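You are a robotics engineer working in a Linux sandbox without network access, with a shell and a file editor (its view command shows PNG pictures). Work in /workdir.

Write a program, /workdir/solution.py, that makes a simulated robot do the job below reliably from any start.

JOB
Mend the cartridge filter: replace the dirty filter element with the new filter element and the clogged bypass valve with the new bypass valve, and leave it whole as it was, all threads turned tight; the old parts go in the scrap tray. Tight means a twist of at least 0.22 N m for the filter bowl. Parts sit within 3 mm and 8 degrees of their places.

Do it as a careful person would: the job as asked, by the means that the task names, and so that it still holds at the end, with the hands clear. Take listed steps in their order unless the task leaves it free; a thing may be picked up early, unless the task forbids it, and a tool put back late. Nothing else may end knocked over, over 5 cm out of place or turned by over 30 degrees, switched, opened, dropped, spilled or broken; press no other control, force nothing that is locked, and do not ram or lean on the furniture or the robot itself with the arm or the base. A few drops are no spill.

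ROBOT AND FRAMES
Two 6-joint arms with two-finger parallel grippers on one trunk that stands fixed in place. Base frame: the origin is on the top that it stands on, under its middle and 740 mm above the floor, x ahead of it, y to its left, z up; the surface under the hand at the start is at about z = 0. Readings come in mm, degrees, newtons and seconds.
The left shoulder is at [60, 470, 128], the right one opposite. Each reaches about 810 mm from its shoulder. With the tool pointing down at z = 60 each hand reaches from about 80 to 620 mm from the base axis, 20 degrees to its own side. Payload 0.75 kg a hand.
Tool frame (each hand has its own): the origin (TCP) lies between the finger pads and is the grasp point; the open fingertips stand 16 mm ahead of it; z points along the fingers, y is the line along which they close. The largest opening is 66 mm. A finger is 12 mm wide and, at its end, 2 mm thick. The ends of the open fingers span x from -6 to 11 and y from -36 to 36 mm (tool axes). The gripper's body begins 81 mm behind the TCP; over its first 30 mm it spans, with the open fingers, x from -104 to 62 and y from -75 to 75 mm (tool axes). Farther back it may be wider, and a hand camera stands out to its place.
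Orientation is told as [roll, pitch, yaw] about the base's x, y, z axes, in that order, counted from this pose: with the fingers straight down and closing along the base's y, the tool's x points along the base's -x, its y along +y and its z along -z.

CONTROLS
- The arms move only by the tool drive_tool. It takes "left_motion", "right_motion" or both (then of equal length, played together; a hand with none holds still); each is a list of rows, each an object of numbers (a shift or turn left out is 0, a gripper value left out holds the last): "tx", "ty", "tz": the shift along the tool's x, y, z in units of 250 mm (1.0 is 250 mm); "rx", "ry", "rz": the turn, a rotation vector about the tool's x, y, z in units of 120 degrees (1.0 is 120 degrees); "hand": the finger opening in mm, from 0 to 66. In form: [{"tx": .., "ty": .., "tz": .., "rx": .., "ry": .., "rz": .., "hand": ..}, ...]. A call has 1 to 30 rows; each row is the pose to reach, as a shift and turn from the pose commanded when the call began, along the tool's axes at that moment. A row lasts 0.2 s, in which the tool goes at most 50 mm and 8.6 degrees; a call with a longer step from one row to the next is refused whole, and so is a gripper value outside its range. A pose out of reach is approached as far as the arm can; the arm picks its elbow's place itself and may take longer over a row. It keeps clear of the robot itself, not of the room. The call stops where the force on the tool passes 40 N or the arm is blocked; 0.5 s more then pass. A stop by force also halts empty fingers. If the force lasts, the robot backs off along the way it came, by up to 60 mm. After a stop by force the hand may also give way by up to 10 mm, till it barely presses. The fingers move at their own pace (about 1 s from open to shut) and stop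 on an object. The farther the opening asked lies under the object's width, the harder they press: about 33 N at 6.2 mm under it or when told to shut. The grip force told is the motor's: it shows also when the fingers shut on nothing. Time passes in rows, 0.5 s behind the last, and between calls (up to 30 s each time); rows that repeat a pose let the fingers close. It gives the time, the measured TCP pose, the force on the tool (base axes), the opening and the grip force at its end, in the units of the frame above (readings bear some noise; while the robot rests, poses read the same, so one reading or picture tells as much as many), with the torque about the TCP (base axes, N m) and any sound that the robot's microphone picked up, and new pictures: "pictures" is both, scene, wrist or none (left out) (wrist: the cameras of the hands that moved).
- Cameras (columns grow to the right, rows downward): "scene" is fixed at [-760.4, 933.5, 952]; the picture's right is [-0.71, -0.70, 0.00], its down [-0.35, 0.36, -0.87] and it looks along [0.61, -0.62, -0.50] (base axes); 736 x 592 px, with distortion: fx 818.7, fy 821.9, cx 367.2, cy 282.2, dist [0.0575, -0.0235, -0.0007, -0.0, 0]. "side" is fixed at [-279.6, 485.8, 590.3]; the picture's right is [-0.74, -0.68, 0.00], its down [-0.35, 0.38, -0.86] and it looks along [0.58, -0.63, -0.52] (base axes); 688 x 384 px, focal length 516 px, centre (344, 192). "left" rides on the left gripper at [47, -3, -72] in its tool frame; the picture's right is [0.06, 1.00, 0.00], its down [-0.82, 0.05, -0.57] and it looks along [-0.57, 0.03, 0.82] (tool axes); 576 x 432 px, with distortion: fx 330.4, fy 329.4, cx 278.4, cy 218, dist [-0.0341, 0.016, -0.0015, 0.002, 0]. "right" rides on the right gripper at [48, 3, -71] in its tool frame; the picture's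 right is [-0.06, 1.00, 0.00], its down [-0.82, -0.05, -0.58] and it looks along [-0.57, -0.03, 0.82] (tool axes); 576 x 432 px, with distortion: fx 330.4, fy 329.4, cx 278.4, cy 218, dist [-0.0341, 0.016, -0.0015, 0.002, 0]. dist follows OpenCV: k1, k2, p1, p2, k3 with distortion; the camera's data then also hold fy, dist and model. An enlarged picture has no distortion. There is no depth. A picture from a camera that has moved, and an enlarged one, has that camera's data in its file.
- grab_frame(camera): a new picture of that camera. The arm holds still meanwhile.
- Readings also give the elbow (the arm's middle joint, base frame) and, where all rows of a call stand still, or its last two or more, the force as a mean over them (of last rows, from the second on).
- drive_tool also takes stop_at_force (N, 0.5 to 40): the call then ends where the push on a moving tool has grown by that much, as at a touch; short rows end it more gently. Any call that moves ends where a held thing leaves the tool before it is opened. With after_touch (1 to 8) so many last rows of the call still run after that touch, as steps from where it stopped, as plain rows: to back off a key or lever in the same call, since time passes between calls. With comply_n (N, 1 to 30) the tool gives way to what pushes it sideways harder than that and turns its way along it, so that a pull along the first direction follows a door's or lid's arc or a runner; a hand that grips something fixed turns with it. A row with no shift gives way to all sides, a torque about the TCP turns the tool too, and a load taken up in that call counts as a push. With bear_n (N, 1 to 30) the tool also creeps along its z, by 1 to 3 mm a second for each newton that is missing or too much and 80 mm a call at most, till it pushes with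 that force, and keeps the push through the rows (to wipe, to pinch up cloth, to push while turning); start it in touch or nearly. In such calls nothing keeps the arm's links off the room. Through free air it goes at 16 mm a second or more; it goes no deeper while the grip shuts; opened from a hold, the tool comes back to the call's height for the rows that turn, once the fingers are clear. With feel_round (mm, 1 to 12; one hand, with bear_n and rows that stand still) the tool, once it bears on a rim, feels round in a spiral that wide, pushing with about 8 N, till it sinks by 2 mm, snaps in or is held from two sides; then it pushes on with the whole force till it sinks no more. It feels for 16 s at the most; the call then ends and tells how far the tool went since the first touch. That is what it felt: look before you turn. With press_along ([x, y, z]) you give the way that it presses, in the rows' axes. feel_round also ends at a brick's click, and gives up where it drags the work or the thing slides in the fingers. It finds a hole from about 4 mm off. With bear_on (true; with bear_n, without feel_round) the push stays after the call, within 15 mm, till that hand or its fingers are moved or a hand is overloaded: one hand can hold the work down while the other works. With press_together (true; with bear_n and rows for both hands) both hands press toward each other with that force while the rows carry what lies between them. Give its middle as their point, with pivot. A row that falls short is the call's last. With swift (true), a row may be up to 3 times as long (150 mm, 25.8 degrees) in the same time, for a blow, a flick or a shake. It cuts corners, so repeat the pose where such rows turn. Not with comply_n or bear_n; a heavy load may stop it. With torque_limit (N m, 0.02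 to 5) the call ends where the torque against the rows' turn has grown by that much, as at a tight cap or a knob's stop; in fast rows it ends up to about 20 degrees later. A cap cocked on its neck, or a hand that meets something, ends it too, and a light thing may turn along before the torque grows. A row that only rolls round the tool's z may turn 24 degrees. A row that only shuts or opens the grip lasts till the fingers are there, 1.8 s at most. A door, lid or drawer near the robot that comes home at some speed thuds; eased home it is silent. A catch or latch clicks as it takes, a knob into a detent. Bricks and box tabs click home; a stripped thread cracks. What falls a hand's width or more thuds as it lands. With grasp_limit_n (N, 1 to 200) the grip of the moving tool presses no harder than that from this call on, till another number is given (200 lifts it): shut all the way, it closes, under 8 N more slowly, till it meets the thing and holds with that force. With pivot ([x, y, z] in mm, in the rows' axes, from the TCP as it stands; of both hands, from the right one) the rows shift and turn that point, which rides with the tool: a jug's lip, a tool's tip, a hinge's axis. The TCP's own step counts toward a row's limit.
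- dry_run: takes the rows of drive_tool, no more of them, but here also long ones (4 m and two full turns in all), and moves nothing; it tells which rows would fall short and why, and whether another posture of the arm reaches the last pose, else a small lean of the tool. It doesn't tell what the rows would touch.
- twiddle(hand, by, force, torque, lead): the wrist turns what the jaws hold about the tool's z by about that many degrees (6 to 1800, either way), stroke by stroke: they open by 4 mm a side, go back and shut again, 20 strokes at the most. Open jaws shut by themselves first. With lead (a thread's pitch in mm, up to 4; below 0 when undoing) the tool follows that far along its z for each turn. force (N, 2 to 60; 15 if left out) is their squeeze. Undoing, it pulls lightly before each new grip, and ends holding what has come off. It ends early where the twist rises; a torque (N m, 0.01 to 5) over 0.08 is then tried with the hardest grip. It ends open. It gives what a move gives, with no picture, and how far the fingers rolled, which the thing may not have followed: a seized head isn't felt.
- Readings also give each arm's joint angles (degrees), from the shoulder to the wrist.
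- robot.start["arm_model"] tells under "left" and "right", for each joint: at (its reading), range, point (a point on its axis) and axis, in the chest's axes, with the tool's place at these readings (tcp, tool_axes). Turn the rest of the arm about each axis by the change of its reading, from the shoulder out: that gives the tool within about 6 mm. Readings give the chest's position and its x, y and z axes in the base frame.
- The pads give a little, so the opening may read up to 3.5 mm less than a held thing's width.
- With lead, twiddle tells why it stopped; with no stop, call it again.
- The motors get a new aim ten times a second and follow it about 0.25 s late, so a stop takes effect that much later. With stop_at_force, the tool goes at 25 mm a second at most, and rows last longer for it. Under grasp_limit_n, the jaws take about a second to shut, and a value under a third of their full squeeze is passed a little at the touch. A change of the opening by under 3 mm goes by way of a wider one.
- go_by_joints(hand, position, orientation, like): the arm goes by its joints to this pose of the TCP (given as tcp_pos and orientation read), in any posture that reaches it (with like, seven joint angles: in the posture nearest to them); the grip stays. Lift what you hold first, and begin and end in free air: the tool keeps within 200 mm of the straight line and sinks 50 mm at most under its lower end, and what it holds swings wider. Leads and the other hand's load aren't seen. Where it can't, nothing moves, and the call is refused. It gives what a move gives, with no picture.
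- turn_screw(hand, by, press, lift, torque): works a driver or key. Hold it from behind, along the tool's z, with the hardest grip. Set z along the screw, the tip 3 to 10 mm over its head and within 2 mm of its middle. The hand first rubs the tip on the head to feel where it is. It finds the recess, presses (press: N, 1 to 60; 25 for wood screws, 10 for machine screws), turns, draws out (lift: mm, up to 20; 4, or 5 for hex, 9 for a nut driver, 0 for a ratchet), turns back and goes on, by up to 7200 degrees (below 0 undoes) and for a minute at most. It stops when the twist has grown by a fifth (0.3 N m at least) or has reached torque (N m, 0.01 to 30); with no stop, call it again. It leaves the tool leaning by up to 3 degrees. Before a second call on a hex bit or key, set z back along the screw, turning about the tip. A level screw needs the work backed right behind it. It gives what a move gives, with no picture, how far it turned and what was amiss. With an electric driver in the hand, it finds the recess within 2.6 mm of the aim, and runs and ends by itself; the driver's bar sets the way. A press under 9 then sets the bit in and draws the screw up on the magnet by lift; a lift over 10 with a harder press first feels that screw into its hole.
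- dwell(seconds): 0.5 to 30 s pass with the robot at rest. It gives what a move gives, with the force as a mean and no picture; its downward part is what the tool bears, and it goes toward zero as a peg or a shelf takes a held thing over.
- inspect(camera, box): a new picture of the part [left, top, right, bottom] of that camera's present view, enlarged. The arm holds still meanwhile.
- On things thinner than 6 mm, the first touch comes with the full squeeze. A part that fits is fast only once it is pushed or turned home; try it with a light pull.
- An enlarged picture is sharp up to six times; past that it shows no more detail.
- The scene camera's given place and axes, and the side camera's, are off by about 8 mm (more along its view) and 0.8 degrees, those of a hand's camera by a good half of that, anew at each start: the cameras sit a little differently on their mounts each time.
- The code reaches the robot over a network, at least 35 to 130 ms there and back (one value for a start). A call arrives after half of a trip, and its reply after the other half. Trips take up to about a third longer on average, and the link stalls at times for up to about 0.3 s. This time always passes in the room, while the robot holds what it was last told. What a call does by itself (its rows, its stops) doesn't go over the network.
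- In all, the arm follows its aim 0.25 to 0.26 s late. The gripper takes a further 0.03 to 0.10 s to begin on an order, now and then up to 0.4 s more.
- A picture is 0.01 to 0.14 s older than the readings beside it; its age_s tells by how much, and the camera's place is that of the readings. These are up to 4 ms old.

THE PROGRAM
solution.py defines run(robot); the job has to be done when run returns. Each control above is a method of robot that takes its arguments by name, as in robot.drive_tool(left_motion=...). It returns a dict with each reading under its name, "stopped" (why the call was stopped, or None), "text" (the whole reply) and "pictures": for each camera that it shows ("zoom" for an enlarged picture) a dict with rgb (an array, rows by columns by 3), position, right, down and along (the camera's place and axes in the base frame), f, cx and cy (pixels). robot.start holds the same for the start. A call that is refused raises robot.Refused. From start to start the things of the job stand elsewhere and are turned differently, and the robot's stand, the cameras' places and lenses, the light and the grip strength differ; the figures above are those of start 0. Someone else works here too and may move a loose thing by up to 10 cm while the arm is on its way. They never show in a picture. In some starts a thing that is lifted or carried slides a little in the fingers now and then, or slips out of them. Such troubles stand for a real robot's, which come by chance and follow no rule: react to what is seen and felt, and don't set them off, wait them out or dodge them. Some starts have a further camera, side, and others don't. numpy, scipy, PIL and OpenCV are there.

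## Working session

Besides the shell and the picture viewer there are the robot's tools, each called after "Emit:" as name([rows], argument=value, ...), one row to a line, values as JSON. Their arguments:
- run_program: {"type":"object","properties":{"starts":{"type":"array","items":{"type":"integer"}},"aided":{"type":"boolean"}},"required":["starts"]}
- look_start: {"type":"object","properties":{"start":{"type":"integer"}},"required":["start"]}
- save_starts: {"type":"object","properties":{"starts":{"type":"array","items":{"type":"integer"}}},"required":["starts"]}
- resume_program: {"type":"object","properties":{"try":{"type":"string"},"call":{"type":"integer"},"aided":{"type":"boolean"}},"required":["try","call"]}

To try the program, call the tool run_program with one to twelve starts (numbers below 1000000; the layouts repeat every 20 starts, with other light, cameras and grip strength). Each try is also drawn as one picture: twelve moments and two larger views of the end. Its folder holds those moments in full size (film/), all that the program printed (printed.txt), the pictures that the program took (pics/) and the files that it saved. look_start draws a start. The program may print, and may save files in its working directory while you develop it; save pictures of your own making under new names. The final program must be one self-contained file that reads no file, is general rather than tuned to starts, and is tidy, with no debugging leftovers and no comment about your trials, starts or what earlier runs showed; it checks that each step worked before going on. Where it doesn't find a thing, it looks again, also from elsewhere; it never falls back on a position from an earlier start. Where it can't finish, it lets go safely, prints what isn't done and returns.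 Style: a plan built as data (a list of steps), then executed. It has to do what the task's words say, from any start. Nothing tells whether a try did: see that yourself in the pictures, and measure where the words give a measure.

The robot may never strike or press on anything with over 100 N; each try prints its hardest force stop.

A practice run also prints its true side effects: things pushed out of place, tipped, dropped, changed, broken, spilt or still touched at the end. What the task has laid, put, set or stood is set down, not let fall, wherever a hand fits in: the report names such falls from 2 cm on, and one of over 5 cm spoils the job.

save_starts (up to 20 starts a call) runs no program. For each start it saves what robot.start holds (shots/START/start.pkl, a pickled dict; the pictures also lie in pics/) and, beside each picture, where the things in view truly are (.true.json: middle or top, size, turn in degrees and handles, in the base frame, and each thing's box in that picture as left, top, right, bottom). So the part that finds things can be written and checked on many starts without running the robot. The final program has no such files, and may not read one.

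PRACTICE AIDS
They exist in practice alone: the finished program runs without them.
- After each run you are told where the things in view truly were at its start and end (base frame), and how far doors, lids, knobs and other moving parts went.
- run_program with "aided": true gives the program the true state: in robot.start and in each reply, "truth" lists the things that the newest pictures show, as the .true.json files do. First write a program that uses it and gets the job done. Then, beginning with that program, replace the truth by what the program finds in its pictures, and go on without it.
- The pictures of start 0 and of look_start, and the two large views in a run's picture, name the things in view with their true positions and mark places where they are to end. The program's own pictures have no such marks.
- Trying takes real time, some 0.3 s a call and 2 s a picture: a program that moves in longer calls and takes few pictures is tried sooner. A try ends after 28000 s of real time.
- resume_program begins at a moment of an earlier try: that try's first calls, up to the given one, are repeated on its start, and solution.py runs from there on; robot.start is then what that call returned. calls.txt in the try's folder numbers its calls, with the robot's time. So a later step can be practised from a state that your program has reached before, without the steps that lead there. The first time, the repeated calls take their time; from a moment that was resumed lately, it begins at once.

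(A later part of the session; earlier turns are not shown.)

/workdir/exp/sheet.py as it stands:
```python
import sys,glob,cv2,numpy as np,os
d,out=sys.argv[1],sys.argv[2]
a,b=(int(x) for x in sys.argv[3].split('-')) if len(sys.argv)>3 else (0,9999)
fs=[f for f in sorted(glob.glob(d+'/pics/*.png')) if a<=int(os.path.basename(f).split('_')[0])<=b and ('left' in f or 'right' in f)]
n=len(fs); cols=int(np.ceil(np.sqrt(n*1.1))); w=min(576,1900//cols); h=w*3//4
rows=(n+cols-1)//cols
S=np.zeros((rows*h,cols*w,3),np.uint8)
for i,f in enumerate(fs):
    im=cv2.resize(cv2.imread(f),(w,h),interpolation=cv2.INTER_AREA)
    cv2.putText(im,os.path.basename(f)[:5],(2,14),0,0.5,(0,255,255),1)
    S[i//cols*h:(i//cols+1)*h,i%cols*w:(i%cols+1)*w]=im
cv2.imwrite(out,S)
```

```bash
cd /workdir && python3 exp/sheet.py runs/053_start82010 /tmp/s10.png 225-292; python3 exp/sheet.py runs/053_start82017 /tmp/s17.png 285-380
```

```text
(no output)
```

View /tmp/s10.png

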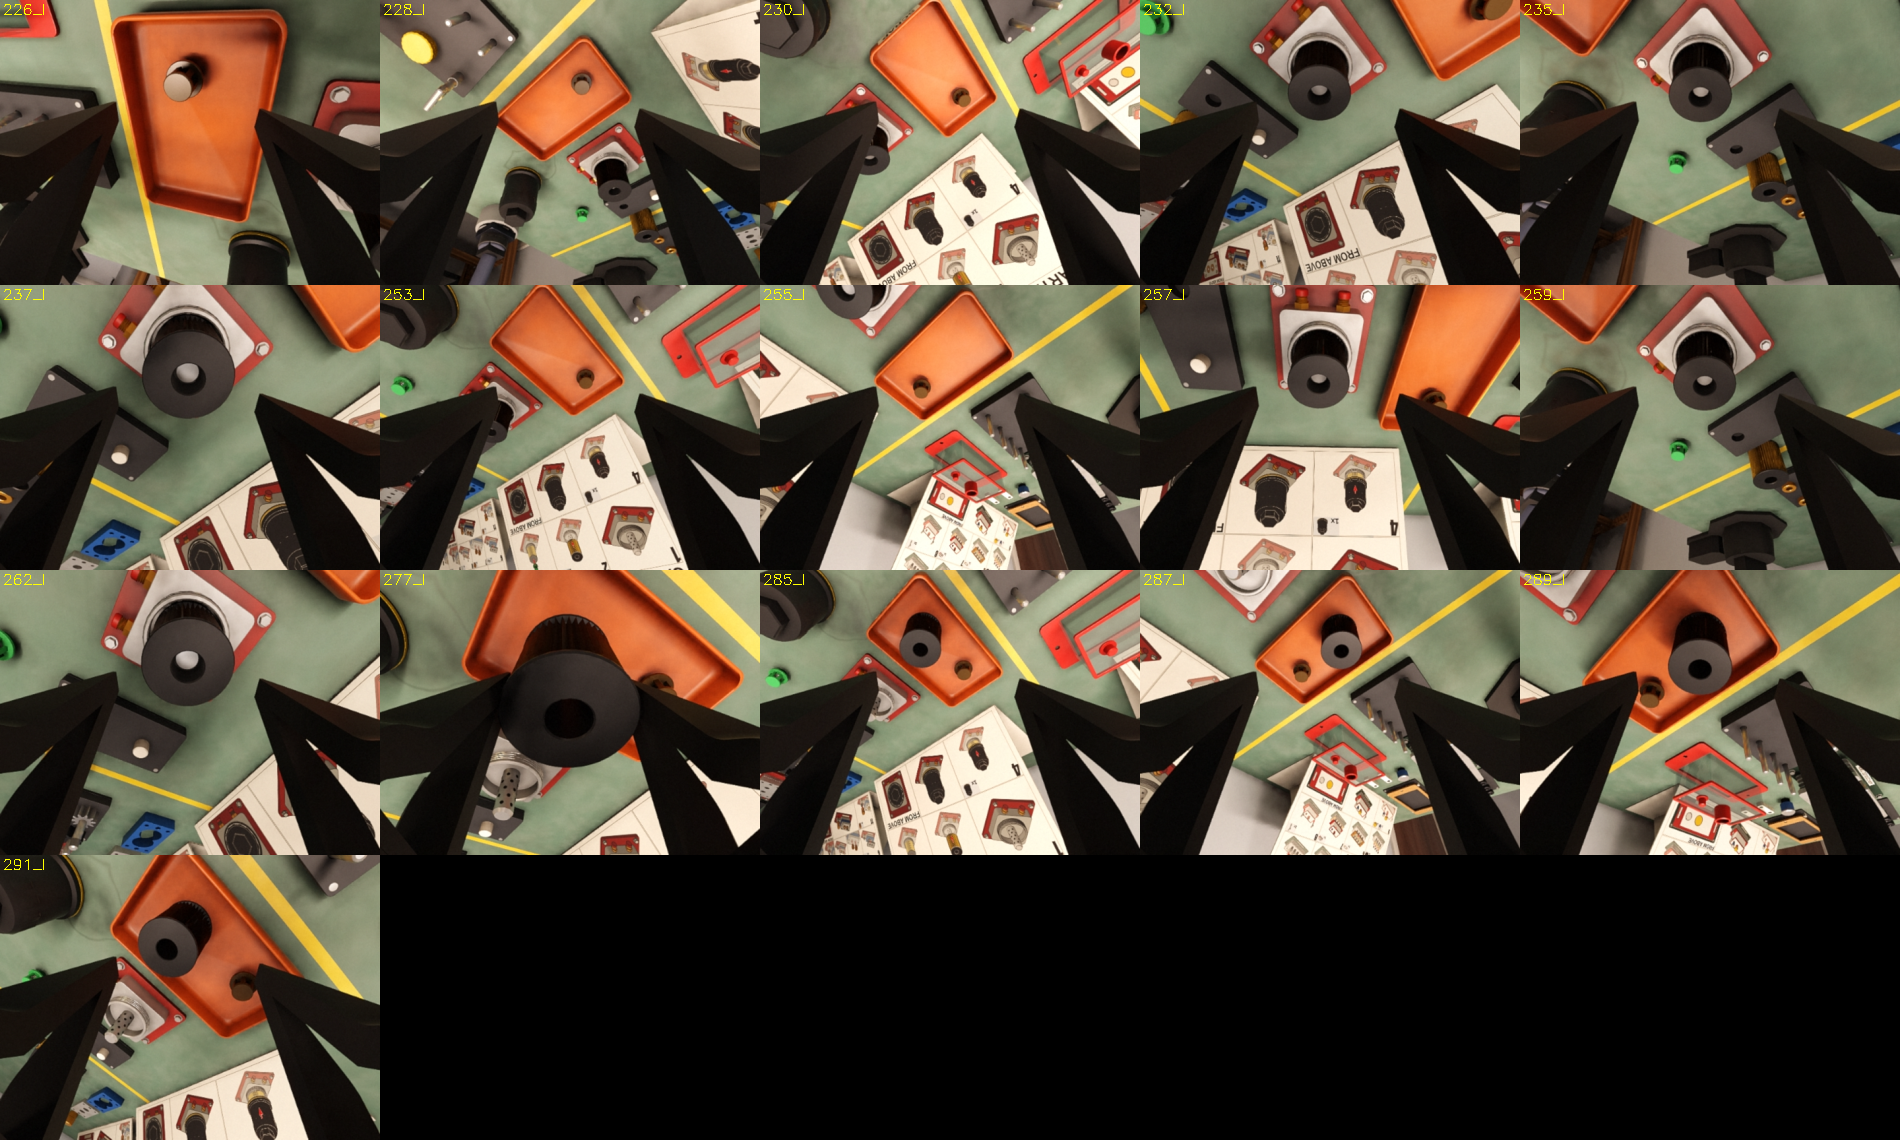

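View /tmp/s17.png

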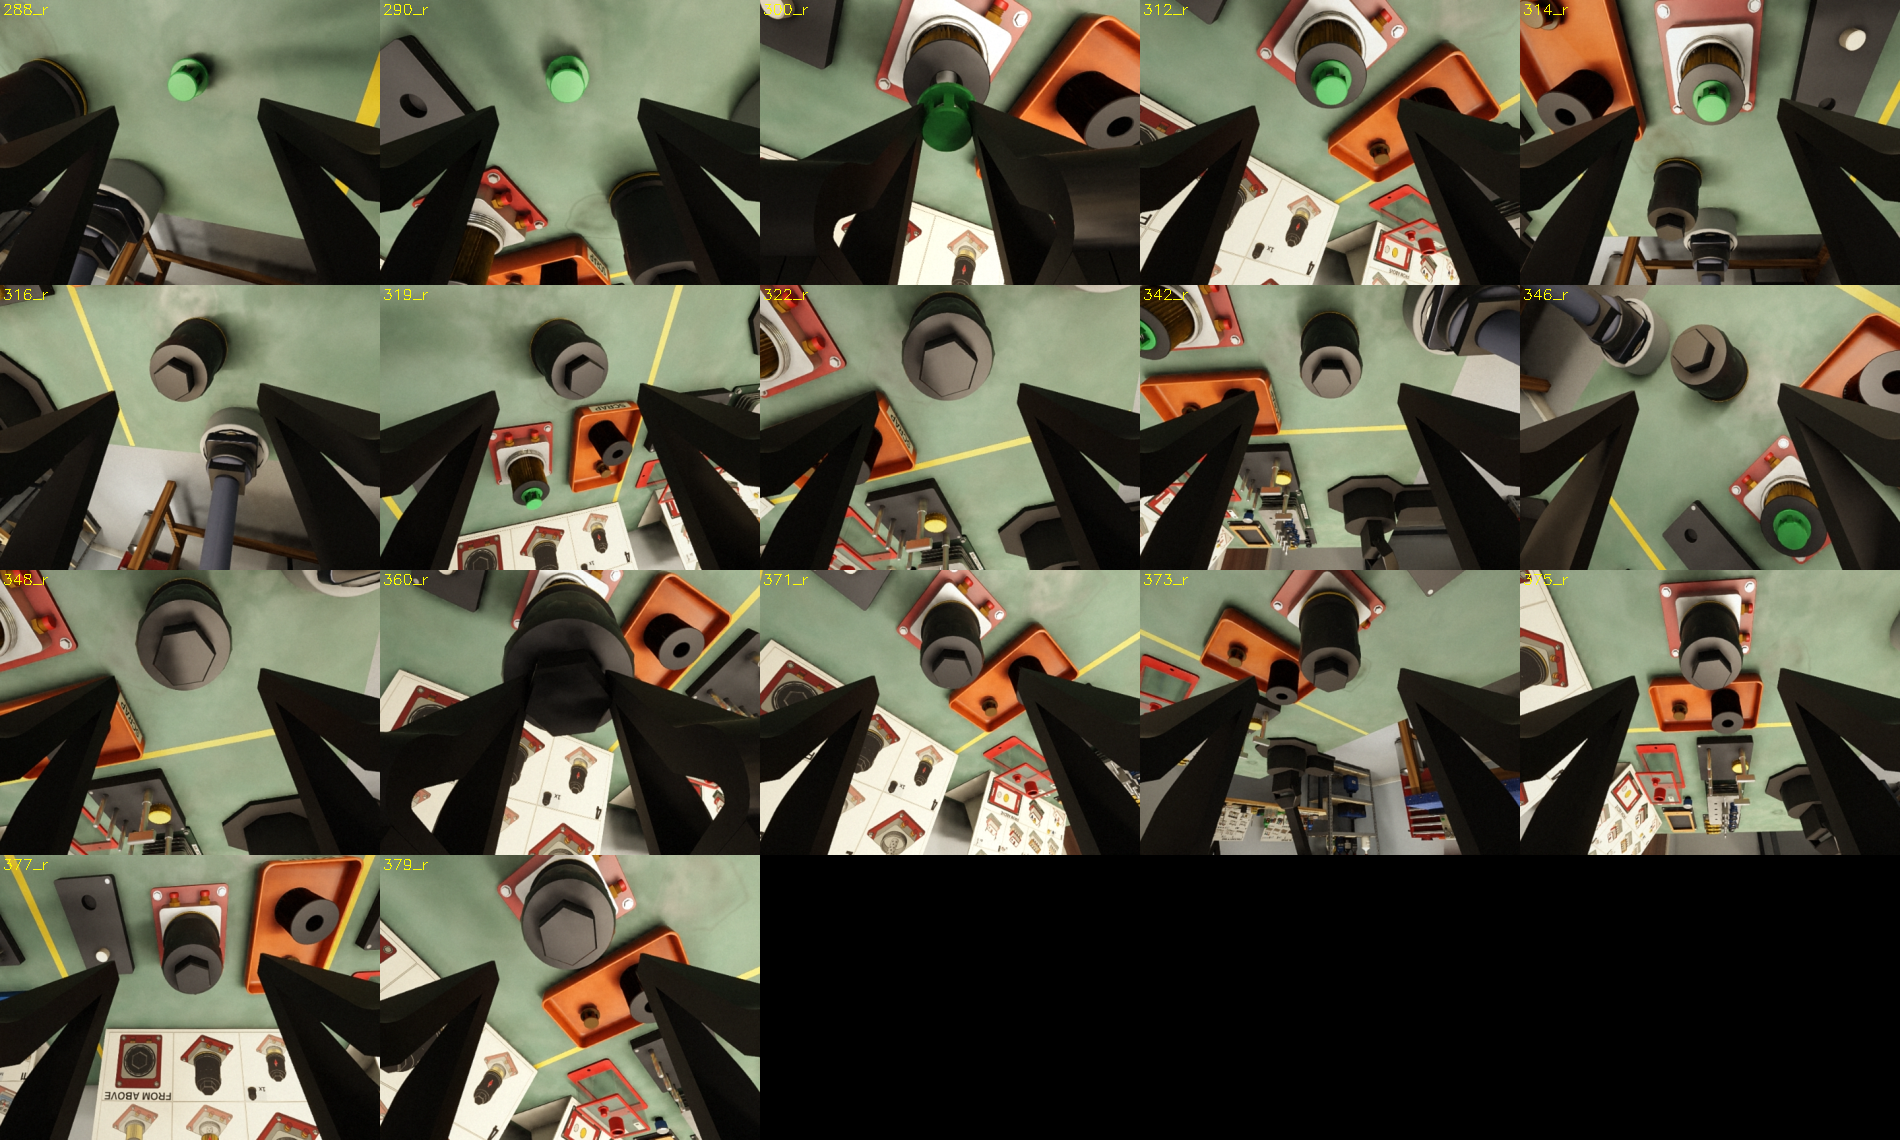

